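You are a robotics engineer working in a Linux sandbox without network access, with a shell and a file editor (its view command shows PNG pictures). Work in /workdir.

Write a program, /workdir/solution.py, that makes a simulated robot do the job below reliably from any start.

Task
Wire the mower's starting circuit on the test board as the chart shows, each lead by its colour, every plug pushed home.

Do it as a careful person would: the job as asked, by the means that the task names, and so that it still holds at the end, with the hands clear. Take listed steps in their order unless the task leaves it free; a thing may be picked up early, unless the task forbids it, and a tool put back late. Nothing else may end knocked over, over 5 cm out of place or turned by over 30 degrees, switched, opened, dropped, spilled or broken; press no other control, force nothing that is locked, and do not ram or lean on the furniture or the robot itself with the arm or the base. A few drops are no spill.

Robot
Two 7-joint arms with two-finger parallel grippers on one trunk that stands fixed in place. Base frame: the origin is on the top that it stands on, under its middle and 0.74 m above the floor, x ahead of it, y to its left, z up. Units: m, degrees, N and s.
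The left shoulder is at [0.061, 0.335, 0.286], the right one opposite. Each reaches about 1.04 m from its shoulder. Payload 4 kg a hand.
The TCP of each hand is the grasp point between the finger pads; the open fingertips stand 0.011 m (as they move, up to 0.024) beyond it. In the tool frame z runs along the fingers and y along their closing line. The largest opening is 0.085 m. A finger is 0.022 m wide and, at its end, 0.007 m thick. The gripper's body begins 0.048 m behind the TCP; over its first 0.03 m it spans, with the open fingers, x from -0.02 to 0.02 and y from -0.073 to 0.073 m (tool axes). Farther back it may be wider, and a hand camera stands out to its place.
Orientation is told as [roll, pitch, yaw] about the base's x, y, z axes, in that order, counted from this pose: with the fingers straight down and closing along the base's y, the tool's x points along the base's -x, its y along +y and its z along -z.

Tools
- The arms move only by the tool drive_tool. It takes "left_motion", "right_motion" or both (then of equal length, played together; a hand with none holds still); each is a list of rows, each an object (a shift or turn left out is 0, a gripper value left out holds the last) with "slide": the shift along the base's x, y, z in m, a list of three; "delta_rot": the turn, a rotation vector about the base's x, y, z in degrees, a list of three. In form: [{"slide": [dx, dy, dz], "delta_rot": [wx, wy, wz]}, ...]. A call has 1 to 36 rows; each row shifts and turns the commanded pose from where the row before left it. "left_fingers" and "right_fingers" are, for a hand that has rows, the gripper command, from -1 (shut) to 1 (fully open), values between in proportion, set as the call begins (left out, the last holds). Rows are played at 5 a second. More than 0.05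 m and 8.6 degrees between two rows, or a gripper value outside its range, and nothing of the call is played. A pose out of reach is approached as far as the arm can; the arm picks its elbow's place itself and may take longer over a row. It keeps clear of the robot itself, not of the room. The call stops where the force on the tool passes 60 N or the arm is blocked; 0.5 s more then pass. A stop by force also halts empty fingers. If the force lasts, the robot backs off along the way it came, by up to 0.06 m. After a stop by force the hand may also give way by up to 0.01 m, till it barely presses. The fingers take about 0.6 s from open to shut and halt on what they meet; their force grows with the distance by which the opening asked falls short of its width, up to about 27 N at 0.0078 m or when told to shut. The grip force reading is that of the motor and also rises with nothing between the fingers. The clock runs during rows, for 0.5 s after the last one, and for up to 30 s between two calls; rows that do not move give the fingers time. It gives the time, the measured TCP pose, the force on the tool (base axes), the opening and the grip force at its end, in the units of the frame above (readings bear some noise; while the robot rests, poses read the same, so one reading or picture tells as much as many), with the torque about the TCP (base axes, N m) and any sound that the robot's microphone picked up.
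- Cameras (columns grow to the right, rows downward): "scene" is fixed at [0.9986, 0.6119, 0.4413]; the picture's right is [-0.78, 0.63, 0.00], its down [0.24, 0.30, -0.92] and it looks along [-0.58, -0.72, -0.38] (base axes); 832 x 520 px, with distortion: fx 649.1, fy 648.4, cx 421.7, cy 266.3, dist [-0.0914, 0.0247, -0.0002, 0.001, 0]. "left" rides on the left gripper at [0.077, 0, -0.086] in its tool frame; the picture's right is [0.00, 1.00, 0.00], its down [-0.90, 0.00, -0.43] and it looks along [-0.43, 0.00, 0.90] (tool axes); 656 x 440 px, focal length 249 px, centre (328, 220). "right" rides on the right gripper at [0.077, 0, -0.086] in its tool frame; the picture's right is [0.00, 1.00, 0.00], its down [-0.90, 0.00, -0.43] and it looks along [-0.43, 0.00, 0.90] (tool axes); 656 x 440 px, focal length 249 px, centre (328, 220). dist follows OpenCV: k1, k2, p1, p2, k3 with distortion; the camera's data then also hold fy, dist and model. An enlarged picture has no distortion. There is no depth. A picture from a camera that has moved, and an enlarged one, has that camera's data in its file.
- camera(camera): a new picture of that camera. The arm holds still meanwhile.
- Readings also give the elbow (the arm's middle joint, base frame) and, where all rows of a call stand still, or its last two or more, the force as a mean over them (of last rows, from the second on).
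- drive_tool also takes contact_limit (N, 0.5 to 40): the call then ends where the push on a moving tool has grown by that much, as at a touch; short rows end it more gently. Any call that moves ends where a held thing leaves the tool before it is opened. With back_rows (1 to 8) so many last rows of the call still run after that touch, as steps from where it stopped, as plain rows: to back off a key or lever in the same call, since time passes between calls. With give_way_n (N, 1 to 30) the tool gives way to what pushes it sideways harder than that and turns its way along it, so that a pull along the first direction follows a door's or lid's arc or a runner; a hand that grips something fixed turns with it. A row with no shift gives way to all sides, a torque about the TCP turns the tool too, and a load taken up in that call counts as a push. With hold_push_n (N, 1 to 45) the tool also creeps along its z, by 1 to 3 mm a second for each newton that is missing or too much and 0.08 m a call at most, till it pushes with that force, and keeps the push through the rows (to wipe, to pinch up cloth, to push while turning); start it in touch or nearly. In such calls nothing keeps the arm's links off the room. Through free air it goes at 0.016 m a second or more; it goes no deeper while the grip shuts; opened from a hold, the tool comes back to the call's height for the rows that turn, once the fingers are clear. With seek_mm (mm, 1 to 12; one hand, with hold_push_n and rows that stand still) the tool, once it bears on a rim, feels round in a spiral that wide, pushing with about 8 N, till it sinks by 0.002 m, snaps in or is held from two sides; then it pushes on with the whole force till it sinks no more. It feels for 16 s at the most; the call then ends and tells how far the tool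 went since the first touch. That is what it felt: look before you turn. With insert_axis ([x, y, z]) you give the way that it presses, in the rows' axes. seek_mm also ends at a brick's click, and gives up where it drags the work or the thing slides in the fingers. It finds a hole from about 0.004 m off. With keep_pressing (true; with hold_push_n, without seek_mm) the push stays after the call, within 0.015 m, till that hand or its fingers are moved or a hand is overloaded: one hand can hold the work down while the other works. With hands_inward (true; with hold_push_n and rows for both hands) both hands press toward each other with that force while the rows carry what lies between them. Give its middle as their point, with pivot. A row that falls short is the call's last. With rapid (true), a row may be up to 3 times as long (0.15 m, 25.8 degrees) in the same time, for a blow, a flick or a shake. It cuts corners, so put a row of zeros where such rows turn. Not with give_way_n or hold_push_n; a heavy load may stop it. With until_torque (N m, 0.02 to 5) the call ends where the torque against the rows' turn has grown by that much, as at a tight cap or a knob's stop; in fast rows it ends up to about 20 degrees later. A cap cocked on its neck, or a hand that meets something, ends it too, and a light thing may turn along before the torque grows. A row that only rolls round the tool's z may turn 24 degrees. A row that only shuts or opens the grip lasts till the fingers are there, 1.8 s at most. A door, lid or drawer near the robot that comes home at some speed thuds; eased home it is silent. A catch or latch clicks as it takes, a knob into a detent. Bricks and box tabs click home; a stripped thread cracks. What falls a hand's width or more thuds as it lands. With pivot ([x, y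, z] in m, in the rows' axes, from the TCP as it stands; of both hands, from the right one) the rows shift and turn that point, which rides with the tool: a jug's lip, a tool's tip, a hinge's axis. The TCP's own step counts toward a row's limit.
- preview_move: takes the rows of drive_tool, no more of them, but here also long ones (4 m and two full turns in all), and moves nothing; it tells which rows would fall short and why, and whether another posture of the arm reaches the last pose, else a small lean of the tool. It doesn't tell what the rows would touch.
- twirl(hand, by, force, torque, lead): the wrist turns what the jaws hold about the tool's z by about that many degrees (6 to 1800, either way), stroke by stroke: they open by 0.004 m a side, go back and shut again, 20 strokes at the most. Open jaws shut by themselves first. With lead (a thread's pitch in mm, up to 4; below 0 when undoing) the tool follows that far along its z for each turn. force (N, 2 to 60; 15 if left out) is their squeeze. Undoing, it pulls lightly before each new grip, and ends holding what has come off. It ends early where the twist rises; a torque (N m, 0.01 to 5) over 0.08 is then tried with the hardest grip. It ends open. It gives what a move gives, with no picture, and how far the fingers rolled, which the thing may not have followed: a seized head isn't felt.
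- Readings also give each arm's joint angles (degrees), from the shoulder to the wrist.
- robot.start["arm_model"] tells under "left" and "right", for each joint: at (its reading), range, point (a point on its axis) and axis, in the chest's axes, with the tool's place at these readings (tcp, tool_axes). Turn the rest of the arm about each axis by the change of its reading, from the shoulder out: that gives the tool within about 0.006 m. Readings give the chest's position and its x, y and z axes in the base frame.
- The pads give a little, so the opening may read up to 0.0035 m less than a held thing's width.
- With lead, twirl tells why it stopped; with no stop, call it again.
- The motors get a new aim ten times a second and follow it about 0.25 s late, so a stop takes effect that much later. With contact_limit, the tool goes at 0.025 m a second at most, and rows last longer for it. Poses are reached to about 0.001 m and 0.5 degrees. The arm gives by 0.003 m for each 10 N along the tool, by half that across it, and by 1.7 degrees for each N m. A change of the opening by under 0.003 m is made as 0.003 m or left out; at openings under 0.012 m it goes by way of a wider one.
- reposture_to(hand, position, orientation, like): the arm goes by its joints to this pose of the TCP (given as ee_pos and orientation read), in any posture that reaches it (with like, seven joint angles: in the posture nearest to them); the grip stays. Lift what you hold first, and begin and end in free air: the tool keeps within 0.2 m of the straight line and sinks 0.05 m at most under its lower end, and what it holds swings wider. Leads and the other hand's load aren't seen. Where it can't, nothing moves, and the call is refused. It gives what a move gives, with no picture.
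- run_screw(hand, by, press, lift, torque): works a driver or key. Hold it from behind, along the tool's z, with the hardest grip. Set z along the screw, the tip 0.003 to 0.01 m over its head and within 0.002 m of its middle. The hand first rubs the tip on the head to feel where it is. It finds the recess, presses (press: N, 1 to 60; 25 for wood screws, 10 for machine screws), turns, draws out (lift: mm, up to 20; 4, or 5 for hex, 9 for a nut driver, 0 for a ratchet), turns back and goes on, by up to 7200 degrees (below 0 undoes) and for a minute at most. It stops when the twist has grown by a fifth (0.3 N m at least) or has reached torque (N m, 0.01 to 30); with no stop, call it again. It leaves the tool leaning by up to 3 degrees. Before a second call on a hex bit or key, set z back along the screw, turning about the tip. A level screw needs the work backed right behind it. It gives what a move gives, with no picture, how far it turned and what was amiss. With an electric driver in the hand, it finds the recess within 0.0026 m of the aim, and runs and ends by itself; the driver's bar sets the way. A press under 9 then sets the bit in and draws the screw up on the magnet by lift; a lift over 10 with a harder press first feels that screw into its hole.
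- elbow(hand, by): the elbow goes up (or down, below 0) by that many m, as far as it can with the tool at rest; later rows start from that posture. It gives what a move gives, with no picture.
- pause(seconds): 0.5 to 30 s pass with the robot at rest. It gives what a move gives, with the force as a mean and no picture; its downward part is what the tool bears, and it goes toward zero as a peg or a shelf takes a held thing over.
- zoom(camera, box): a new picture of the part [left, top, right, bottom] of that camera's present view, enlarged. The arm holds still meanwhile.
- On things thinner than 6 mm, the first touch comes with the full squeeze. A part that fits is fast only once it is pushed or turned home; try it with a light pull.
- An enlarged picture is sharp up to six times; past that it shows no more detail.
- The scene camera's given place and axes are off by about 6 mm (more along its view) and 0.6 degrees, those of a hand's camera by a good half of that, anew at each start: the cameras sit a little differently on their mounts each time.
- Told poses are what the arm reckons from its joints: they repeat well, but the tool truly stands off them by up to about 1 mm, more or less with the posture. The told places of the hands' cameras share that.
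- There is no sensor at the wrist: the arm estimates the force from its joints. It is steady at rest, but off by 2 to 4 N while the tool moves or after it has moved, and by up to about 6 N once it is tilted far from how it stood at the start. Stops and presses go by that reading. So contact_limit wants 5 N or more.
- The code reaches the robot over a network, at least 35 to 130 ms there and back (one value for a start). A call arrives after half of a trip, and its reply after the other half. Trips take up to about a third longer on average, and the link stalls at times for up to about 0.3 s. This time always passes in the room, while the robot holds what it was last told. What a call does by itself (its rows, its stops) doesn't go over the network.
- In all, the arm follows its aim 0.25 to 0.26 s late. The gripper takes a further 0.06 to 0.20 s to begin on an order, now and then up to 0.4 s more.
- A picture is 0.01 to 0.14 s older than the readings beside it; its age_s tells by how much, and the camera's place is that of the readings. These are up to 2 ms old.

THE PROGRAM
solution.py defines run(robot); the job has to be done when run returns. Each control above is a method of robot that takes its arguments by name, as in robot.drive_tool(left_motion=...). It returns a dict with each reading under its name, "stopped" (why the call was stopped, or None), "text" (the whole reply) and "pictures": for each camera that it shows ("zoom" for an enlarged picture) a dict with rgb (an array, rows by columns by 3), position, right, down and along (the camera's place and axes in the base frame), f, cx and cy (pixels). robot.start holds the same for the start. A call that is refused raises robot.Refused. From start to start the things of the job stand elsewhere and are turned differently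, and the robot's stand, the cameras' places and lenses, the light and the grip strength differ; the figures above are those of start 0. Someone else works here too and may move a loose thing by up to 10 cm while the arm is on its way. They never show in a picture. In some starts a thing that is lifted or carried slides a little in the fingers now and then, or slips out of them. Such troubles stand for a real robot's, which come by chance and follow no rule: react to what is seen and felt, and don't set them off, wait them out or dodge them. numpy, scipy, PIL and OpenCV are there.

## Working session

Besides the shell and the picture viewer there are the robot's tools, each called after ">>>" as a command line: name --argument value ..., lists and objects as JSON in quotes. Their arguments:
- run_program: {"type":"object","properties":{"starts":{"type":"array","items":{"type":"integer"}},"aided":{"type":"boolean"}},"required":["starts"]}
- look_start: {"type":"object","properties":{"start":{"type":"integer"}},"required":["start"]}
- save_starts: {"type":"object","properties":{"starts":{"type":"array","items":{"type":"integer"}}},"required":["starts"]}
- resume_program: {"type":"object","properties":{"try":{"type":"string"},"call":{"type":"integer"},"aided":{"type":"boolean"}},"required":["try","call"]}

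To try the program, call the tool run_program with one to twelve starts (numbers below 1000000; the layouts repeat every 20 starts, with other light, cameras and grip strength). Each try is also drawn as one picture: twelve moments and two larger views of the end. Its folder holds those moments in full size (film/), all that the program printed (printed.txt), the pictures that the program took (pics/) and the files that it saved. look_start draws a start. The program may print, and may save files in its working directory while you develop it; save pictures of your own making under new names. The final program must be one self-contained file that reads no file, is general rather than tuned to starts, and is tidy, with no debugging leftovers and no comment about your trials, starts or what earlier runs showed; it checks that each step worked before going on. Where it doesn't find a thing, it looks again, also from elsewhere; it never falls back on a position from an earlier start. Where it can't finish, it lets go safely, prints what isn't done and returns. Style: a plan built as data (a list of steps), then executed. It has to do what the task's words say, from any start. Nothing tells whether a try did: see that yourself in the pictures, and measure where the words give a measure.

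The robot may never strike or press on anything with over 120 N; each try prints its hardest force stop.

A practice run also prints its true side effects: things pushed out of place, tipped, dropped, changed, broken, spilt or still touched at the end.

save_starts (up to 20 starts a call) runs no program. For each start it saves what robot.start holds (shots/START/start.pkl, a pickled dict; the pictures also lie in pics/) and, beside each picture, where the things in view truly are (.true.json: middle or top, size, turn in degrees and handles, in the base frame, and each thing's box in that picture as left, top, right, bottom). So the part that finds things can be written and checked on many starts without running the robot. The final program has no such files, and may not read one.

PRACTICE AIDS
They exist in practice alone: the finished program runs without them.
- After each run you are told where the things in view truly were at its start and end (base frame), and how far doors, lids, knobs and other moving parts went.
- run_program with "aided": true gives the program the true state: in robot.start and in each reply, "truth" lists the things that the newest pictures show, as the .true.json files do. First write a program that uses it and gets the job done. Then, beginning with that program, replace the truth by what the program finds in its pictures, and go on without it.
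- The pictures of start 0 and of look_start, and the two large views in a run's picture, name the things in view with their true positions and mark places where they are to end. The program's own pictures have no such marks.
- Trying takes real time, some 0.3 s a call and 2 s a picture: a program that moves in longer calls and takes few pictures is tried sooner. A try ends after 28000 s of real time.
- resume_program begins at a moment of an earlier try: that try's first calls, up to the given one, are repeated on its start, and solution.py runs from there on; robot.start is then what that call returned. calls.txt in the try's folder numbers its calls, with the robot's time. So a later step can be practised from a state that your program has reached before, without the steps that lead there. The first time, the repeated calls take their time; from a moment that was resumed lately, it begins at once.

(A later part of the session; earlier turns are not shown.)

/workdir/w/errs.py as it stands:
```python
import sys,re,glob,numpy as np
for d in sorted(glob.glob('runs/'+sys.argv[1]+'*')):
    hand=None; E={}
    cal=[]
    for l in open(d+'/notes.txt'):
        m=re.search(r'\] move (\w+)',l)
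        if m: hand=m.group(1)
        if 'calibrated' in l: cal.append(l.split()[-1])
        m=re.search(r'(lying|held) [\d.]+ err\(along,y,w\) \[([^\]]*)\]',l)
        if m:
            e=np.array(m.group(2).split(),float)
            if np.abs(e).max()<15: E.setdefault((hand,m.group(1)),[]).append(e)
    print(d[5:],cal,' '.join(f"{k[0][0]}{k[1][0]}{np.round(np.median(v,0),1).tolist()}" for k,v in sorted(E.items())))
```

```bash
cd /workdir; cp -r src w/src_042; cat w/sum.sh; for s in 902 904 905 906 907 908 909 910 911 912 915 916; do echo "--- $s"; grep -E "TROUBLE|REFUSED|SHAKE|Traceback|swing|strayed|handles|near \{'" runs/042_start$s/notes.txt | cut -c1-170; done; python3 w/errs.py 042
```

```text
#!/bin/bash
# compact story of a run
grep -E "== wire|\] move|TROUBLE|SEATED|peck|in\?|pressed|pinch|SHAKE|REFUSED" $1/notes.txt | sed -E 's/^\[([0-9]+) t[0-9]+\] +/\1 /' | python3 -c "
import sys,re
for l in sys.stdin:
    c,r=l.strip().split(' ',1)
    if r.startswith('=='): print('\n'+r,end='')
    elif r.startswith('move'):
        a,b=[eval(x) for x in re.findall(r'\[[^]]*\]',r)]; print(f'\n {c} {r.split()[1][0]} {r.split()[2]} ({a[5]:.0f},{a[6]:.0f},{a[7]*1000:.0f})'+(f' lay {b[:2]} {b[3]:.0f}' if b[4]<60 else f' dir {b[3]:.0f}'),end='')
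    elif r.startswith('peck'): print(' p%.1f'%float(r.split()[-1]),end='')
    elif r.startswith('in?'): s=r.split(); print(f' in({s[1][0]},{float(s[2]):.1f},{float(s[-1]):.0f})',end='')
    elif r.startswith('pressed'): s=r.split(); print(f' P{s[1]}{s[2][0]}',end='')
    elif r.startswith('pinch'): print(f' n{float(r.split()[1])*1000:.1f}',end='')
    else: print(f' | {c} '+r.replace('TROUBLE','!').replace('SEATED ','').replace('.','')[:70],end='')
print()"
--- 902
[465 t817] TROUBLE its plug lies askew
--- 904
[356 t632] TROUBLE its plug lies askew
--- 905
[397 t664] TROUBLE its plug lies askew
[408 t684] SHAKE True None
[413 t692] TROUBLE the fingers shut to 0.0000 m, which isn't a plug alone
--- 906
[160 t286] SHAKE True None
[165 t294] TROUBLE the fingers shut to 0.0000 m, which isn't a plug alone
[445 t738] TROUBLE its plug lies askew
--- 907
[363 t652] TROUBLE its plug lies askew
--- 908
[145 t263] handles [[0.207, -0.191, 0.007, 55.0, 19.0, 0.0, 0.0, 0.0], [0.199, -0.203, 0.013, 52.0, 25.0, 0.0, 0.0, 0.0], [0.19, -0.213, 0.019, 52.0, 27.0, 0.0, 0.0, 0.0]
[351 t605] TROUBLE its plug lies askew
[443 t753] TROUBLE its plug lies askew
[509 t848] SHAKE True None
[514 t858] TROUBLE its plug isn't felt in battery -
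[653 t1059] SHAKE True None
[658 t1068] TROUBLE the hole of battery - wasn't found
[674 t1091]    strayed 0.5 err(along,y,w) [-1.9 -0.1  2.8] tilt 90.0 true tilt 100 yaw 47.0 z 0.01
[674 t1091] TROUBLE its plug isn't where it was seen
[767 t1232]    strayed 0.57 err(along,y,w) [ -69.2 -116.3  -26.8] tilt 90.0 true tilt 90 yaw -7.0 z 0.006
[767 t1232] TROUBLE its plug isn't where it was seen
--- 909
[493 t833] SHAKE False stopped in row 13 (left hand): the force on the tool changed by as much as was asked; the commanded pose now lies on the row's line, as far along a
--- 910
[165 t292] SHAKE True None
[170 t301] TROUBLE its plug slipped out of the fingers
[203 t362] handles []
[203 t362] TROUBLE neither its plug nor its cord can be gripped
[229 t395] handles [[0.205, -0.602, 0.013, -71.0, -2.0, 0.0, 0.0, 0.0], [0.204, -0.587, 0.013, -92.0, -3.0, 0.0, 0.0, 0.0], [0.206, -0.572, 0.012, -93.0, 4.0, 0.0, 0.0, 0
[314 t552] SHAKE True None
[319 t560] TROUBLE its plug slipped out of the fingers
[613 t1021] TROUBLE its plug lies askew
--- 911
--- 912
--- 915
[412 t706] TROUBLE its plug lies askew
[549 t927] near {'red': (0.058, 213, array([ 0.089, -0.38 ,  0.22 ]))} 0.438
[549 t927] swing battery + 0.2634
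--- 916
[417 t731] TROUBLE its plug lies askew
[512 t890] TROUBLE its plug lies askew
[565 t986] near {'red': (0.055, 126, array([ 0.07 , -0.384,  0.132]))} 0.6388
[565 t986] swing battery + 0.2598
[604 t1053] near {'red': (0.058, 57, array([ 0.078, -0.385,  0.156]))} 0.5397
[604 t1053] swing solenoid IN 0.676
042_start902 ['0.175', '0.1529'] lh[0.3, -0.4, -1.0] ll[0.6, -0.5, -0.2] rh[-0.4, 0.1, -0.6] rl[-0.1, 0.0, -1.0]
042_start904 ['0.09368', '0.1049'] lh[-0.1, 0.2, -0.2] ll[0.4, -0.0, -0.3] rh[0.8, -0.1, -0.1] rl[0.6, 0.1, -0.7]
042_start905 ['0.1533', '0.1532'] lh[-0.4, 0.1, -0.2] ll[-0.5, 0.0, -0.1] rh[0.1, -0.3, -0.2] rl[0.2, -0.3, -0.4]
042_start906 ['0.1732', '0.1731'] lh[-0.4, -0.8, -0.2] ll[1.1, -0.9, -0.8] rh[0.4, 0.1, -0.3] rl[0.4, 0.4, -0.3]
042_start907 ['0.1295', '0.1339'] lh[0.2, 0.1, -0.5] ll[0.2, 0.1, -0.3] rh[1.0, 0.2, -0.7] rl[0.2, -0.1, -0.9]
042_start908 ['0.1158', '0.1365'] lh[-0.2, -0.0, -0.6] ll[-0.6, 0.3, 0.0] rh[0.1, 0.4, 0.1] rl[0.4, 0.1, -0.2]
042_start909 ['0.1668', '0.1493'] lh[0.4, 0.2, -0.6] ll[0.4, 0.6, -1.4] rh[0.2, -0.3, -0.5] rl[0.7, -0.8, -1.0]
042_start910 ['0.1553', '0.1585'] lh[0.6, 0.2, -0.2] ll[0.6, -0.2, -1.3] rh[-0.1, 0.1, -0.2] rl[0.2, -0.1, 0.0]
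042_start911 ['0.1839', '0.1437'] lh[0.1, -0.1, -0.9] ll[-0.4, -0.1, -0.2] rh[0.8, 0.1, -0.2] rl[0.9, 0.0, -0.9]
042_start912 ['0.1583', '0.1221'] lh[-0.2, -0.2, -0.0] ll[0.0, 0.4, -0.3] rh[0.6, 0.4, 0.0] rl[-0.4, -0.6, -0.8]
042_start915 ['0.2146', '0.1643'] lh[0.8, 0.6, -1.7] ll[-0.0, 0.6, 0.0] rh[1.3, 0.2, -0.9] rl[1.0, 0.3, -1.0]
042_start916 ['0.2195', '0.1663'] lh[0.4, -0.5, -1.2] ll[-0.9, 0.4, -0.7] rh[-0.1, 0.4, -0.4] rl[0.3, -0.3, -0.7]
```

```bash
cd /workdir && for s in 908 910 905 906; do echo "--- $s"; w/sum.sh runs/042_start$s; done; for s in 902 904 907 909 911 912 915 916; do echo "--- $s"; w/sum.sh runs/042_start$s; done | cut -c1-200
```

```text
--- 908

== wire the yellow lead
 88 r 3.3 (15,180,0) dir -15 p5.7 P10- in(T,7.3,0) P22s n8.1 | 129 solenoid COIL [0 0 0]
 145 r 2.8 (-25,0,0) lay [0.353, -0.514] 59
 173 r 0.8 (15,180,0) dir 30 p8.3 in(T,7.8,0) P22s n9.3 | 206 switch START [-0 -0  0]
== wire the red lead
 214 r 1.8 (30,180,0) dir 15 p3.9 P10- in(T,7.9,0) P22s n9.3 | 249 battery + [-0  0  0]
 255 r 1.7 (30,180,0) dir 0 p8.0 in(T,7.7,0) P22s n9.3 | 290 solenoid IN [0 0 0]
== wire the blue lead
 297 l 2.5 (30,180,0) dir 15 p7.1 in(T,7.0,0) P22s n9.6 | 339 solenoid OUT [0 0 0]
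 345 l 3 (15,180,7) dir 60 | 351 ! its plug lies askew
 351 l 2.7 (23,180,5) dir 60 p5.3 P10- in(T,8.3,1) n7.1 P32s n8.1 | 393 motor + [0 0 0]
== wire the black lead
 401 r 2.7 (0,0,0) lay [0.354, -0.859] 5
 437 r 1.5 (30,180,0) dir 30 | 443 ! its plug lies askew
 443 r 1.4 (30,180,0) dir 30 p-0.7 p-1.0 p0.3 P10- p1.0 P10- p6.4 in(T,6.2,0) n0.0 n0.0 n8.1 | 509 SHAKE True None | 514 ! its plug isn't felt in battery -
 528 r 2.7 (15,180,0) lay [0.315, -0.899] 10
 567 r 3.6 (48,0,0) dir 165 p4.4 P10- in(F,8.0,0) p8.0 in(F,7.9,1) p7.7 in(F,7.6,0) p0.1 P10- p6.2 in(F,6.2,1) p0.4 P10- in(F,7.3,1) p6.7 in(F,6.5,1) | 653 SHAKE True None | 658 ! the hole of battery - wasn't found
 666 r 3.6 (37,180,0) dir 225 | 674 ! its plug isn't where it was seen
 716 r 3.1 (-20,180,0) lay [0.373, -0.518] 90
 760 r 4.5 (48,0,0) dir 270 | 767 ! its plug isn't where it was seen
 791 r 3.3 (15,180,0) lay [0.354, -0.819] 14
 836 r 3.2 (23,180,0) dir 0 p8.9 in(T,8.7,1) P22s n9.3 | 871 battery - [-1  0  0]
--- 910

== wire the yellow lead
 88 r 3 (15,180,0) dir -15 p7.8 in(T,6.6,1) P22s n7.7 | 123 solenoid COIL [-0  0  0]
 130 l 4.9 (15,180,7) dir 105 p0.9 P10- | 165 SHAKE True None | 170 ! its plug slipped out of the fingers | 203 ! neither its plug nor its cord can be gripped
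 229 r 4.3 (23,180,0) lay [0.355, -0.453] -103
 255 r 2.3 (15,180,0) dir 45 p4.1 P10- in(T,7.3,1) P22s n7.7 | 292 switch START [0 0 1]
== wire the red lead
 300 r 1.7 (30,180,0) dir 15 | 314 SHAKE True None | 319 ! its plug slipped out of the fingers
 324 r 2.2 (37,180,0) dir 45 p4.6 P10- in(T,6.7,1) P22s n9.3 | 363 battery + [0 0 0]
 374 r 1.1 (0,0,0) lay [0.313, -0.819] -45
 408 r 2 (23,180,0) dir 15 p4.8 P10- in(T,7.1,0) n7.7 P32s n9.0 | 451 solenoid IN [-0  0  0]
== wire the blue lead
 458 l 3.6 (41,0,0) dir 15 p-0.7 p-0.6 p6.6 in(T,6.5,1) P22s n9.6 | 509 solenoid OUT [0 0 0]
 515 l 2.9 (15,180,7) dir 60 p5.7 P10- in(T,8.7,1) n7.7 P32s n9.0 | 560 motor + [0 0 0]
== wire the black lead
 569 r 1.9 (0,0,0) lay [0.333, -0.879] -22
 607 r 2.4 (37,180,0) dir 30 | 613 ! its plug lies askew
 613 r 2.6 (41,0,0) dir 30 p7.7 in(F,7.6,1) p7.9 in(F,8.0,0) p7.9 in(T,7.8,2) P22s n9.3 | 662 battery - [-0  0  0]
 666 r 0.7 (23,180,0) dir -0 p6.4 in(T,6.6,0) P22s n9.3 | 709 motor - [0 0 0]
--- 905

== wire the yellow lead
 104 l 2.9 (0,180,0) lay [0.332, -0.059] 27
 145 l 3.4 (30,180,0) dir 45 p0.8 P10- in(T,7.2,1) P22s n9.2 | 187 solenoid COIL [0 0 0]
 194 l 1.9 (23,180,0) dir 75 p3.5 P10- in(T,9.3,2) n7.6 P32s n8.0 | 239 switch START [ 1 -0  0]
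== wire the red lead
 248 r 1.8 (30,180,0) dir 15 p4.7 P10- in(T,6.6,0) P22s n9.2 | 287 battery + [ 1 -0  0]
 293 r 2.7 (15,180,0) dir -30 p7.4 in(T,7.2,1) P22s n9.2 | 326 solenoid IN [0 0 0]
== wire the blue lead
 334 l 3.6 (15,180,0) dir 30 p5.8 P10- in(T,7.0,2) n7.6 P32s n8.8 | 385 solenoid OUT [0 0 0]
 391 l 3.3 (15,180,7) dir 60 | 397 ! its plug lies askew
 397 l 2.7 (23,180,5) dir 60 | 408 SHAKE True None | 413 ! the fingers shut to 00000 m, which isn't a plug alone
 419 l 3.7 (15,180,7) dir 60 p0.7 P10- in(T,6.9,2) n8.0 P32s n8.8 | 466 motor + [1 0 0]
== wire the black lead
 475 r 1.9 (23,180,0) dir 15 p8.4 in(T,8.0,0) P22s n9.2 | 510 battery - [ 1 -0  0]
 516 r 0.6 (23,180,0) dir -0 p-0.9 p-0.5 p-0.2 p7.7 in(T,8.6,0) P22s n8.8 | 561 motor - [1 0 0]
--- 906

== wire the yellow lead
 89 r 2.9 (15,180,0) dir -30 p7.3 in(T,7.2,1) P22s n7.5 | 123 solenoid COIL [-0  1  0]
 136 l 4.3 (15,180,7) dir 105 | 160 SHAKE True None | 165 ! the fingers shut to 00000 m, which isn't a plug alone
 171 r 3.8 (-25,0,0) lay [0.393, -0.44] 45
 210 r 3.1 (15,180,0) dir 15 p6.8 in(T,7.1,1) P22s n9.1 | 248 switch START [-0  1  0]
== wire the red lead
 257 r 1.5 (23,180,0) dir 30 p7.9 in(T,7.8,3) P22s n9.1 | 298 battery + [-1  1  0]
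 305 r 1.1 (30,180,0) dir 0 p4.5 P10- in(T,7.8,2) P22s n9.1 | 348 solenoid IN [-0  1  0]
== wire the blue lead
 354 l 2.8 (0,0,0) lay [0.233, -0.14] -24
 395 l 3.7 (23,180,0) dir 30 p3.5 P10- in(T,7.6,0) P22s n9.6 | 433 solenoid OUT [-0  1  0]
 439 l 3 (15,180,7) dir 60 | 445 ! its plug lies askew
 445 l 2.5 (23,180,5) dir 60 p4.5 P10- in(T,7.3,0) n7.3 P32s n8.1 | 485 motor + [-0  1  0]
== wire the black lead
 494 r 1.5 (30,180,0) dir 30 p6.2 in(T,6.3,1) P22s n9.1 | 530 battery - [-0  1  0]
 536 r 0.6 (23,180,0) dir -0 p6.1 in(T,5.8,0) P22s n9.1 | 571 motor - [-0  1  1]
--- 902

== wire the yellow lead
 82 l 3.7 (30,180,0) dir 45 p5.2 P10- in(T,8.2,1) P22s n8.7 | 123 solenoid COIL [-0  0  0]
 130 l 2.8 (23,180,0) dir 75 p4.2 P10- in(T,7.6,1) P22s n8.7 | 169 switch START [1 0 0]
== wire the red lead
 178 r 2 (23,180,0) dir 30 p7.6 in(T,7.9,0) P22s n8.7 | 210 battery + [0 0 0]
 217 r 1.7 (23,180,0) dir 0 p5.4 P10- in(T,6.2,1) n4.3 n11.6 P32- n4.3 n11.6 P42- | 274 solenoid IN [-1 -1  7]
 274 r 0.1 (45,0,0) dir 15 n11.6 n6.1 P32- n6.1 P42-
 302 l 0.2 (30,180,0) dir 30 p5.9 P10- in(T,9.8,1) P22s n8.7
== wire the blue lead
 353 l 4.1 (0,180,0) lay [0.353, -0.179] -16
 382 l 3.8 (30,180,0) dir 30 p7.4 in(T,7.3,1) P22s n9.3 | 419 solenoid OUT [-0  0  0]
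 431 l 3 (-40,180,0) lay [0.293, -0.199] 45
 459 l 3 (0,0,0) lay [0.273, -0.219] 15 | 465 ! its plug lies askew
 465 l 3.3 (15,180,7) dir 60 p4.6 P10- in(T,7.5,0) n8.1 P32s n8.1 | 505 motor + [0 0 0]
== wire the black lead
 513 r 1.2 (30,180,0) dir 15 p4.5 P10- in(T,7.7,0) P22s n8.7 | 550 battery - [1 0 1]
 554 r 0.7 (23,180,0) dir -0 p7.8 in(T,7.5,0) P22s n8.7 | 588 motor - [0 0 0]
--- 904

== wire the yellow lead
 88 r 2.2 (30,180,0) dir -30 p5.2 P10- in(T,8.0,0) P22s n9.2 | 130 solenoid COIL [-0  0  0]
 137 l 1 (23,180,0) dir 45 p3.4 P10- in(T,7.7,0) P22s n9.2 | 175 switch START [0 0 0]
== wire the red lead
 184 r 2.2 (23,180,0) dir 75 p7.8 in(T,7.7,0) P22s n9.2 | 219 battery + [-0  0  0]
 226 r 1.7 (30,180,0) dir -15 p4.7 P10- in(T,7.8,1) P22s n9.2 | 264 solenoid IN [-0  0  0]
== wire the blue lead
 271 l 2.2 (0,0,0) lay [0.532, 0.281] 15
 304 r 2.1 (30,180,0) dir -15 p8.0 in(T,7.2,1) P22s n8.7 | 343 solenoid OUT [-0  0  1]
 349 r 1.5 (23,180,0) dir -45 | 356 ! its plug lies askew
 356 r 1.4 (37,180,0) dir -45 p6.2 in(T,5.2,1) P22s n9.2 | 392 motor + [0 0 0]
== wire the black lead
 399 r 2.3 (30,180,0) dir 30 p8.4 in(T,8.5,1) P22s n9.2 | 435 battery - [-0  0  0]
 441 r 1.5 (30,180,0) dir -30 p7.2 in(T,6.8,0) P22s n9.2 | 477 motor - [-0  0  0]
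--- 907

== wire the yellow lead
 89 r 2.9 (15,180,0) dir -15 p7.9 in(T,7.9,0) P22s n7.6 | 125 solenoid COIL [-0  0  0]
 131 l 4.6 (15,180,7) dir 105 p5.1 P10- in(T,8.7,1) n7.6 P32s n8.0 | 183 switch START [ 0 -0  0]
== wire the red lead
 194 r 1.8 (30,180,0) dir 15 p7.4 in(T,7.9,1) P22s n8.8 | 227 battery + [ 0 -0  0]
 233 r 1.2 (30,180,0) dir 0 p8.8 in(T,8.4,1) P22s n8.8 | 270 solenoid IN [0 0 0]
== wire the blue lead
 277 l 2.5 (0,180,0) lay [0.272, -0.159] -4
 312 l 2.9 (23,180,0) dir 30 p3.9 P10- in(T,8.0,0) P22s n8.8 | 351 solenoid OUT [0 0 0]
 357 l 3.3 (15,180,7) dir 60 | 363 ! its plug lies askew
 363 l 2.6 (23,180,5) dir 60 p4.8 P10- in(T,9.1,10) p4.6 P10- in(T,8.4,0) n7.2 P32s n8.0 | 415 motor + [ 0 -0  0]
== wire the black lead
 423 r 1.8 (30,180,0) dir 30 p8.9 in(T,9.1,0) P22s n8.8 | 458 battery - [-0 -0  0]
 471 r 0.6 (23,180,0) dir -0 p7.3 in(T,7.1,1) P22s n8.8 | 508 motor - [ 0 -0  0]
--- 909

== wire the yellow lead
 87 l 3 (30,180,0) dir 45 p5.6 P10- in(T,8.8,2) P22- n6.5 P32s n7.9 | 136 solenoid COIL [-0  0  1]
 143 l 2.6 (23,180,0) dir 75 p3.5 P10- in(T,6.8,1) P22- | 177 switch START [1 0 6]
 177 r 0.1 (60,0,0) dir 270 n11.9 n11.2 P32s n11.5
 202 r 0.2 (30,180,0) dir 15 p3.7 P10- in(T,8.5,0) P22s n9.4
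== wire the red lead
 253 r 2 (30,180,0) dir 30 p5.8 P10- in(T,7.8,0) P22s n9.4 | 291 battery + [0 0 0]
 297 r 1 (30,180,0) dir -0 p8.5 in(T,7.9,1) P22s n9.4 | 331 solenoid IN [-0  0  0]
== wire the blue lead
 340 r 3.9 (-25,0,0) lay [0.333, -0.079] 14
 370 l 2.9 (30,180,0) dir 15 p5.0 P10- in(T,7.9,0) P22s n8.6 | 412 solenoid OUT [-0  0  1]
 419 l 2.6 (0,180,0) lay [0.293, -0.199] 45
 448 l 2.9 (15,180,7) dir 60 p1.1 P10- in(T,8.0,2) n7.6 P32s n8.6 | 493 SHAKE False stopped in row 13 (left hand): the force on the tool chang | 499 motor + [0 1 1]
== wire the black lead
 509 r 1.8 (30,180,0) dir 15 p7.8 in(T,7.2,1) P22s n9.4 | 544 battery - [1 0 0]
 550 r 0.7 (23,180,0) dir 0 p7.2 in(T,7.4,0) P22s n9.4 | 583 motor - [0 1 0]
--- 911

== wire the yellow lead
 87 r 2.4 (23,180,0) dir -30 p5.6 P10- in(T,7.7,1) P22s n9.2 | 128 solenoid COIL [-0  1  0]
 135 l 2.7 (30,180,0) dir 45 p5.5 P10- in(T,8.9,0) P22s n9.2 | 174 switch START [0 0 0]
== wire the red lead
 183 r 2.1 (30,180,0) dir 60 p8.4 in(T,8.6,0) P22s n9.5 | 218 battery + [-0  0  0]
 224 r 2.1 (23,180,0) dir -15 p6.2 in(T,6.7,0) P22s n9.2 | 260 solenoid IN [0 1 0]
== wire the blue lead
 270 r 2.2 (30,180,0) dir -15 p5.6 P10- in(T,9.8,1) P22s n7.5 | 312 solenoid OUT [0 1 0]
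 328 r 1 (23,180,0) dir -45 p5.3 P10- in(T,8.5,1) P22s n7.5 | 368 motor + [0 0 0]
== wire the black lead
 375 r 2.9 (15,180,0) dir -105 p7.0 in(T,6.9,1) P22s n7.5 | 410 battery - [-0  0  0]
 417 r 2.7 (23,180,0) dir -30 p6.4 in(T,6.6,0) P22s n9.2 | 453 motor - [0 0 0]
--- 912

== wire the yellow lead
 97 l 3.4 (37,180,0) dir -90 p4.8 P10- in(T,5.5,0) P22s n9.2 | 141 solenoid COIL [-0  0  0]
 158 l 1.7 (23,180,0) dir 45 p-0.1 p1.7 P10- in(T,7.3,1) P22s n9.2 | 204 switch START [-0 -0  0]
== wire the red lead
 213 r 2.6 (30,180,0) dir 105 p6.6 in(T,7.2,0) P22s n9.2 | 250 battery + [-0 -0  0]
 255 l 1 (41,0,0) dir -0 p-0.2 p4.3 P10- in(T,7.2,3) P22s n8.7 | 304 solenoid IN [-0  0  0]
== wire the blue lead
 313 l 2.8 (0,0,0) lay [0.552, 0.361] 7
 342 r 2.5 (37,180,0) dir -15 p5.4 P10- in(T,8.8,1) P22s n8.7 | 383 solenoid OUT [-0  0  0]
 391 l 2 (-40,180,0) lay [0.473, 0.301] 30
 419 r 1.9 (41,0,0) dir -30 p1.1 P10- p1.2 P10- p0.8 P10- p1.2 P10- p1.0 P10- p5.2 P10- in(T,8.6,5) P22s n7.3 | 509 motor + [-0 -0  0]
== wire the black lead
 521 l 3.2 (41,0,0) dir 30 p1.1 P10- p0.9 P10- in(T,8.4,1) P22s n8.7 | 570 battery - [-0 -0  0]
 575 l 1.5 (30,180,0) dir 30 p6.5 in(T,6.6,1) P22s n8.7 | 611 motor - [-0 -0  0]
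--- 915

== wire the yellow lead
 96 r 2.6 (23,180,0) dir -15 p5.0 P10- in(T,8.7,1) P22s n9.2 | 131 solenoid COIL [0 0 1]
 147 l 1.1 (15,180,0) dir 60 p6.5 in(T,5.3,1) P22s n9.2 | 192 switch START [-0 -0  0]
== wire the red lead
 200 r 5.1 (0,180,0) lay [0.315, -0.799] 15
 236 r 2.6 (30,180,0) dir 30 p6.4 in(T,6.3,0) P22s n8.8 | 271 battery + [-0  0  0]
 276 r 2.9 (30,180,0) dir 0 p6.9 in(T,6.4,1) P22s n8.8 | 311 solenoid IN [0 0 1]
== wire the blue lead
 319 l 2.8 (0,180,0) lay [0.251, 0.001] 40
 354 l 2.1 (30,180,0) dir -0 p4.6 P10- in(T,9.0,0) P22s n9.2 | 392 solenoid OUT [1 0 0]
 402 l 2.6 (23,180,5) dir 60 | 412 ! its plug lies askew
 412 r 1.7 (15,180,0) dir -45 p8.2 in(T,8.3,1) P22s n9.2 | 455 motor + [ 0 -0  0]
== wire the black lead
 462 r 1.7 (30,180,0) dir 30 p7.4 in(T,7.3,0) P22s n9.2 | 499 battery - [-0  0  0]
 504 r 0.8 (23,180,0) dir 15 p7.6 in(T,7.8,0) P22s n9.2 | 538 motor - [ 0 -0  0]
 549 r 0.3 (60,0,0) dir 370
--- 916

== wire the yellow lead
 111 r 2.7 (15,180,0) dir -30 p5.9 P10- in(T,6.9,0) P22s n7.6 | 147 solenoid COIL [0 0 0]
 153 l 1 (23,180,0) dir 60 p5.0 P10- in(T,8.9,0) P22s n9.2 | 197 switch START [ 0 -0  0]
== wire the red lead
 206 r 1.7 (30,180,0) dir 15 p5.6 P10- in(T,7.0,1) P22s n9.2 | 245 battery + [0 0 0]
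 252 r 2.6 (15,180,0) dir 60 p6.6 in(T,6.8,1) P22- n7.2 P32s n8.0 | 305 solenoid IN [1 0 0]
== wire the blue lead
 313 l 3 (0,180,0) lay [0.351, 0.021] 4
 356 r 2.8 (30,180,0) dir -15 p7.3 in(T,7.5,0) P22s n9.2 | 399 solenoid OUT [1 0 0]
 405 l 2.1 (37,180,0) dir 75 | 417 ! its plug lies askew
 417 r 1.5 (15,180,0) dir -45 p7.0 in(T,6.7,0) P22s n9.2 | 457 motor + [ 1 -0  0]
== wire the black lead
 464 r 2.7 (23,180,0) dir 15 p5.5 P10- in(T,7.8,2) P22s n9.2 | 500 battery - [-0  0  0]
 506 r 0.9 (23,180,0) dir 0 | 512 ! its plug lies askew
 512 r 0.8 (23,180,0) dir -0 p7.7 in(T,8.2,2) P22s n9.2 | 547 motor - [ 1 -0  0]
 565 r 0.3 (60,0,0) dir 370
 604 r 0.7 (45,0,0) dir 370
```

```bash
cd /workdir && p(){ awk -v a=$2 -v b=$3 '{s=$1; gsub(/\[/,"",s); if (s+0>=a && s+0<=b) print}' runs/042_start$1/notes.txt | cut -c1-170; }; p 908 443 514; echo; p 908 567 660; cat w/pics.py | head -30
```

```text
[443 t753] close [0.68, 0.63] 0.41 [ 0.3767 -1.6533  1.7925]
[443 t753]    lying 0.41 err(along,y,w) [-1.7 -3.6  0.4] tilt 78.5 true tilt 90 yaw 102.0 z 0.006
[443 t753] TROUBLE its plug lies askew
[443 t753]    option battery - 0 1.4 right
[443 t753] move right 1.4 [0.369, -0.692, 0.008, 17.0, 12.0, 30.0, 180.0, 0.0] [0.162, -0.669, 0.12, 30.0, 90.0, 30.0, 180.0, 0.0]
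[449 t762] close [0.78, 0.74] 0.39 [1.041  0.581  0.5482]
[449 t762]    lying 0.39 err(along,y,w) [-0.2 -3.7  1.6] tilt 84.2 true tilt 90 yaw 102.0 z 0.006
[451 t767]    gap mm -0.3072
[454 t770]    prior 0.39 err(along,y,w) [0.3 1.3 1.3] tilt 84.1 true tilt 90 yaw 103.0 z 0.047
[454 t770]    held 0.97 err(along,y,w) [0.  1.7 0.4] tilt 89.8 true tilt 90 yaw 103.0 z 0.047
[463 t782]    prior 0.97 err(along,y,w) [-1.1  2.6  1. ] tilt 0.3 true tilt 5 yaw 118.0 z 0.134
[463 t782]    held 1.14 err(along,y,w) [-1.3  2.6  1.1] tilt 0.9 true tilt 5 yaw 118.0 z 0.134
[464 t782] socket 0.76 [-1.4464  1.4801  0.217 ] cord 0.1148
[465 t784]    settle mm [-0.0508 -0.1253 -0.4445] 
[466 t787] peck [0. 0. 0.] depth -0.6786
[468 t788]    prior 1.14 err(along,y,w) [-0.9  2.5  0.8] tilt 0.3 true tilt 4 yaw 118.0 z 0.128
[468 t788]    held 1.04 err(along,y,w) [-1.3  2.4  1.9] tilt 2.4 true tilt 4 yaw 118.0 z 0.128
[471 t791]    settle mm [ 0.4953 -0.3238  0.2998] 
[472 t793] peck [0. 0. 0.] depth -1.009
[474 t794]    prior 1.04 err(along,y,w) [-0.9  2.2  1.6] tilt 0.4 true tilt 5 yaw 118.0 z 0.128
[474 t794]    held 1.08 err(along,y,w) [0.5 2.5 0.1] tilt 1.7 true tilt 5 yaw 118.0 z 0.128
[477 t797]    settle mm [ 0.6006  0.3417 -0.9305] 
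[478 t799] peck [-1.3883 -0.7954  0.    ] depth 0.2524
[478 t799]       load [0. 0. 0.] [0. 0. 0.] 0.0121
[479 t801]       load [ 1.4  1.3 11.5] [ 0.1  0.1 -0.4] 0.0121
[480 t802]       load [ 1.1  1.1 11.4] [ 0.1  0.1 -0.4] 0.0121
[481 t804]       load [ 0.9  1.2 11.5] [ 0.1  0.  -0.4] 0.0121
[482 t806]    pressed 10 - [ 0.   0.6 -0.1]
[484 t807]    prior 1.08 err(along,y,w) [ 0.1  2.9 -0.3] tilt 0.3 true tilt 4 yaw 117.0 z 0.128
[484 t807]    held 1.04 err(along,y,w) [ 1.1  2.8 -0. ] tilt 3.0 true tilt 4 yaw 117.0 z 0.128
[485 t809]    settle mm [ 0.3056 -0.0425 -0.2472] 
[486 t811] peck [1.3883 0.7954 0.    ] depth 1.038
[486 t811]       load [0. 0. 0.] [0. 0. 0.] 0.0121
[487 t813]       load [ 1.   1.2 10.9] [ 0.3  0.3 -0.4] 0.0121
[488 t815]       load [ 0.9  1.  11. ] [ 0.3  0.3 -0.4] 0.0121
[489 t816]       load [ 0.9  1.  10.8] [ 0.3  0.2 -0.4] 0.0121
[490 t818]    pressed 10 - [-0.5 -0.2 -0.3]
[492 t819]    prior 1.04 err(along,y,w) [1.  2.3 0.2] tilt 0.0 true tilt 5 yaw 117.0 z 0.129
[492 t819]    held 1.11 err(along,y,w) [ 1.9  2.2 -0.4] tilt 0.1 true tilt 5 yaw 117.0 z 0.129
[493 t821]    settle mm [0.4807 0.2477 0.1196] 
[494 t824] peck [-0.7453  1.3018 -0.0011] depth 6.372
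[495 t824]    prior 1.11 err(along,y,w) [ 2.2  1.5 -0.9] tilt 0.3 true tilt 4 yaw 116.0 z 0.119
[495 t824]    held 1.1 err(along,y,w) [ 2.   1.4 -1. ] tilt 0.5 true tilt 4 yaw 116.0 z 0.119
[495 t824]    in? True 6.203 0.4533
[497 t829]    settle mm [-0.5324 -0.0762 -0.1515] 
[498 t830]    pinch 0 22.9
[502 t835]    settle mm [ 0.1205 -0.8476  0.4132] 
[503 t836]    pinch 0 22.6
[506 t840]    settle mm [ 0.4061  0.0775 -0.2868] 
[507 t841]    pinch 0.0081 0.1
[509 t848] SHAKE True None
[514 t858] TROUBLE its plug isn't felt in battery -

[567 t921]    found black TRUE 0.6 0.68 0.42 [-0.027, -0.224, 0.006] 150 3
[567 t921]    option battery - 0.3 3.6 right
[567 t921]    option motor - 0.6 6.6 right
[567 t921] move right 3.6 [0.187, -0.723, 0.006, 143.0, 0.0, 48.0, 0.0, 0.0] [0.162, -0.669, 0.12, 165.0, 90.0, 48.0, 0.0, 0.0]
[574 t939] close [0.7] 0.49 [ 0.9855 -2.1119 -2.2865]
[574 t939]    lying 0.49 err(along,y,w) [-0.3  1.3  2.3] tilt 88.0 true tilt 90 yaw 58.0 z 0.006
[576 t944]    gap mm -0.9382
[579 t948]    prior 0.49 err(along,y,w) [1.4 0.5 2.7] tilt 88.0 true tilt 90 yaw 54.0 z 0.046
[579 t948]    held 1.15 err(along,y,w) [-0.   0.   0.7] tilt 88.2 true tilt 90 yaw 54.0 z 0.046
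[588 t963]    prior 1.15 err(along,y,w) [ 0.2 -1.4  0.3] tilt 0.1 true tilt 2 yaw 115.0 z 0.135
[588 t963]    held 1.23 err(along,y,w) [ 0.3 -1.2  0.4] tilt 0.1 true tilt 2 yaw 115.0 z 0.135
[589 t963] socket 0.88 [-0.0705 -0.6909  0.2183] cord 0.1181
[592 t966]    settle mm [0.6277 0.1164 0.1033] 
[593 t970] peck [0. 0. 0.] depth 4.386
[593 t970]       load [0. 0. 0.] [0. 0. 0.] 0.0115
[594 t972]       load [0.5 0.6 4.2] [-0.2  0.2 -3.8] 0.0115
[595 t973]    pressed 10 - [ 0.8  0.3 -0.7]
[596 t973]    prior 1.23 err(along,y,w) [-0.1 -1.2  0.1] tilt 0.1 true tilt 2 yaw 115.0 z 0.115
[596 t973]    held 1.26 err(along,y,w) [-0.2 -0.5 -0.1] tilt 0.4 true tilt 2 yaw 115.0 z 0.115
[596 t973]    in? False 7.973 0.3873
[598 t975]    prior 1.26 err(along,y,w) [ 0.2 -0.1  0.7] tilt 0.3 true tilt 2 yaw 115.0 z 0.128
[598 t975]    held 1.19 err(along,y,w) [ 0.3 -0.8  1. ] tilt 0.3 true tilt 2 yaw 115.0 z 0.128
[599 t977]    settle mm [ 0.1593 -0.1328  0.0061] 
[600 t981] peck [0. 0. 0.] depth 7.982
[601 t981]    prior 1.19 err(along,y,w) [-0.2 -0.8  0.8] tilt 0.5 true tilt 1 yaw 115.0 z 0.115
[601 t981]    held 1.26 err(along,y,w) [-0.3 -0.8  0.8] tilt 1.4 true tilt 1 yaw 115.0 z 0.115
[601 t981]    in? False 7.864 1.36
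[603 t983]    prior 1.26 err(along,y,w) [-0.  -1.1  0.8] tilt 1.1 true tilt 1 yaw 115.0 z 0.126
[603 t983]    held 1.27 err(along,y,w) [ 0.  -0.9  0.8] tilt 0.7 true tilt 1 yaw 115.0 z 0.126
[606 t986]    settle mm [-1.2259  0.0992  0.3531] 
[607 t990] peck [ 1.5455 -0.4141  0.    ] depth 7.692
[608 t990]    prior 1.27 err(along,y,w) [-0.5 -0.9  0.1] tilt 0.3 true tilt 2 yaw 115.0 z 0.115
[608 t990]    held 1.28 err(along,y,w) [-0.6 -0.6 -0.2] tilt 0.5 true tilt 2 yaw 115.0 z 0.115
[608 t990]    in? False 7.575 0.4708
[610 t992]    prior 1.28 err(along,y,w) [ 0.  -0.4  0.3] tilt 0.3 true tilt 2 yaw 115.0 z 0.126
[610 t992]    held 1.28 err(along,y,w) [ 0.2 -0.5  0.5] tilt 0.2 true tilt 2 yaw 115.0 z 0.126
[611 t993]    settle mm [-0.2604 -0.4629  0.0718] 
[612 t996] peck [-1.5455  0.4141  0.    ] depth 0.1238
[612 t996]       load [0. 0. 0.] [0. 0. 0.] 0.0115
[613 t998]       load [-0.6  1.4 12.9] [-0.2 -0.2 -0.2] 0.0115
[614 t999]       load [-0.8  0.1 12.2] [-0.1 -0.1 -0.3] 0.0115
[615 t1000]       load [-0.7  0.1 12.3] [-0.1  0.  -0.3] 0.0115
[616 t1002]    pressed 10 - [-0.6  1.3  0.1]
[618 t1003]    prior 1.28 err(along,y,w) [-0.1 -0.   1. ] tilt 0.1 true tilt 3 yaw 116.0 z 0.128
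[618 t1003]    held 1.31 err(along,y,w) [-0.2  0.4  1. ] tilt 0.4 true tilt 3 yaw 116.0 z 0.128
[621 t1006]    settle mm [-0.3903  0.1959  0.2511] 
[622 t1010] peck [0.3882 1.4489 0.    ] depth 6.203
[623 t1010]    prior 1.31 err(along,y,w) [-0.  -0.3 -0. ] tilt 0.2 true tilt 2 yaw 116.0 z 0.117
[623 t1010]    held 1.26 err(along,y,w) [-0.  -0.4 -0.1] tilt 0.6 true tilt 2 yaw 116.0 z 0.117
[623 t1010]    in? False 6.168 0.6396
[625 t1012]    prior 1.26 err(along,y,w) [-0.4 -0.1  0.8] tilt 0.6 true tilt 2 yaw 116.0 z 0.129
[625 t1012]    held 1.32 err(along,y,w) [-0.4 -0.7  1.4] tilt 0.7 true tilt 2 yaw 116.0 z 0.129
[626 t1013]    settle mm [ 0.3247 -0.0438 -0.0574] 
[627 t1016] peck [-0.3882 -1.4489 -0.    ] depth 0.4386
[627 t1016]       load [0. 0. 0.] [0. 0. 0.] 0.0115
[628 t1018]       load [0.2 3.2 4.2] [ 0.9  0.5 -3.8] 0.0115
[629 t1019]       load [1.9 2.2 3.8] [ 0.8  0.5 -7.2] 0.0115
[630 t1021]    pressed 10 - [-0.6  4.   0.5]
[631 t1021]    prior 1.32 err(along,y,w) [ 0.3 -0.4  1.1] tilt 0.3 true tilt 2 yaw 117.0 z 0.116
[631 t1021]    held 1.23 err(along,y,w) [ 0.1 -0.2  0.6] tilt 1.2 true tilt 2 yaw 117.0 z 0.116
[631 t1021]    in? False 7.297 1.188
[633 t1023]    prior 1.23 err(along,y,w) [-0.2 -1.   0.1] tilt 1.2 true tilt 2 yaw 117.0 z 0.128
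[633 t1023]    held 1.28 err(along,y,w) [-0.2 -1.   0.9] tilt 0.7 true tilt 2 yaw 117.0 z 0.128
[636 t1026]    settle mm [-0.5674 -0.3827 -0.0698] 
[637 t1030] peck [ 3.091  -0.8282  0.    ] depth 6.683
[638 t1030]    prior 1.28 err(along,y,w) [ 0.5 -0.3  1.5] tilt 0.0 true tilt 4 yaw 117.0 z 0.117
[638 t1030]    held 1.24 err(along,y,w) [ 0.3 -0.   0.3] tilt 1.1 true tilt 4 yaw 117.0 z 0.117
[638 t1030]    in? False 6.513 1.143
[640 t1032]    prior 1.24 err(along,y,w) [-0.3 -0.9  0.2] tilt 1.0 true tilt 4 yaw 117.0 z 0.129
[640 t1032]    held 1.27 err(along,y,w) [-0.2 -1.1  0.5] tilt 2.4 true tilt 4 yaw 117.0 z 0.129
[653 t1059] SHAKE True None
[658 t1068] TROUBLE the hole of battery - wasn't found
import sys; sys.argv0=sys.argv; 
exec(open('/workdir/w/dev.py').read().split("if __name__")[0])
cols=int(sys.argv[1]); sc=float(sys.argv[2]); ims=[]
for a in sys.argv[3:]:
    r,cs=a.split(':'); d=glob.glob(f'/workdir/runs/{r}')[0] if '_' in r else sorted(glob.glob(f'/workdir/runs/*_start{r}'))[-1]
    L=load(d)
    for c in cs.split(','):
        e=min(L,key=lambda e:abs(e['call']-int(c))); im=lab(e); cv2.putText(im,r,(5,45),0,.7,(0,255,0),2); ims.append(cv2.resize(im,(656,440)))
sheet(ims,cols,'/workdir/w/a.png',sc)
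```

```bash
cd /workdir && python3 w/pics.py 3 0.75 908:449,463,464,495,596,601 910:636,641,648
```

```text
(no output)
```

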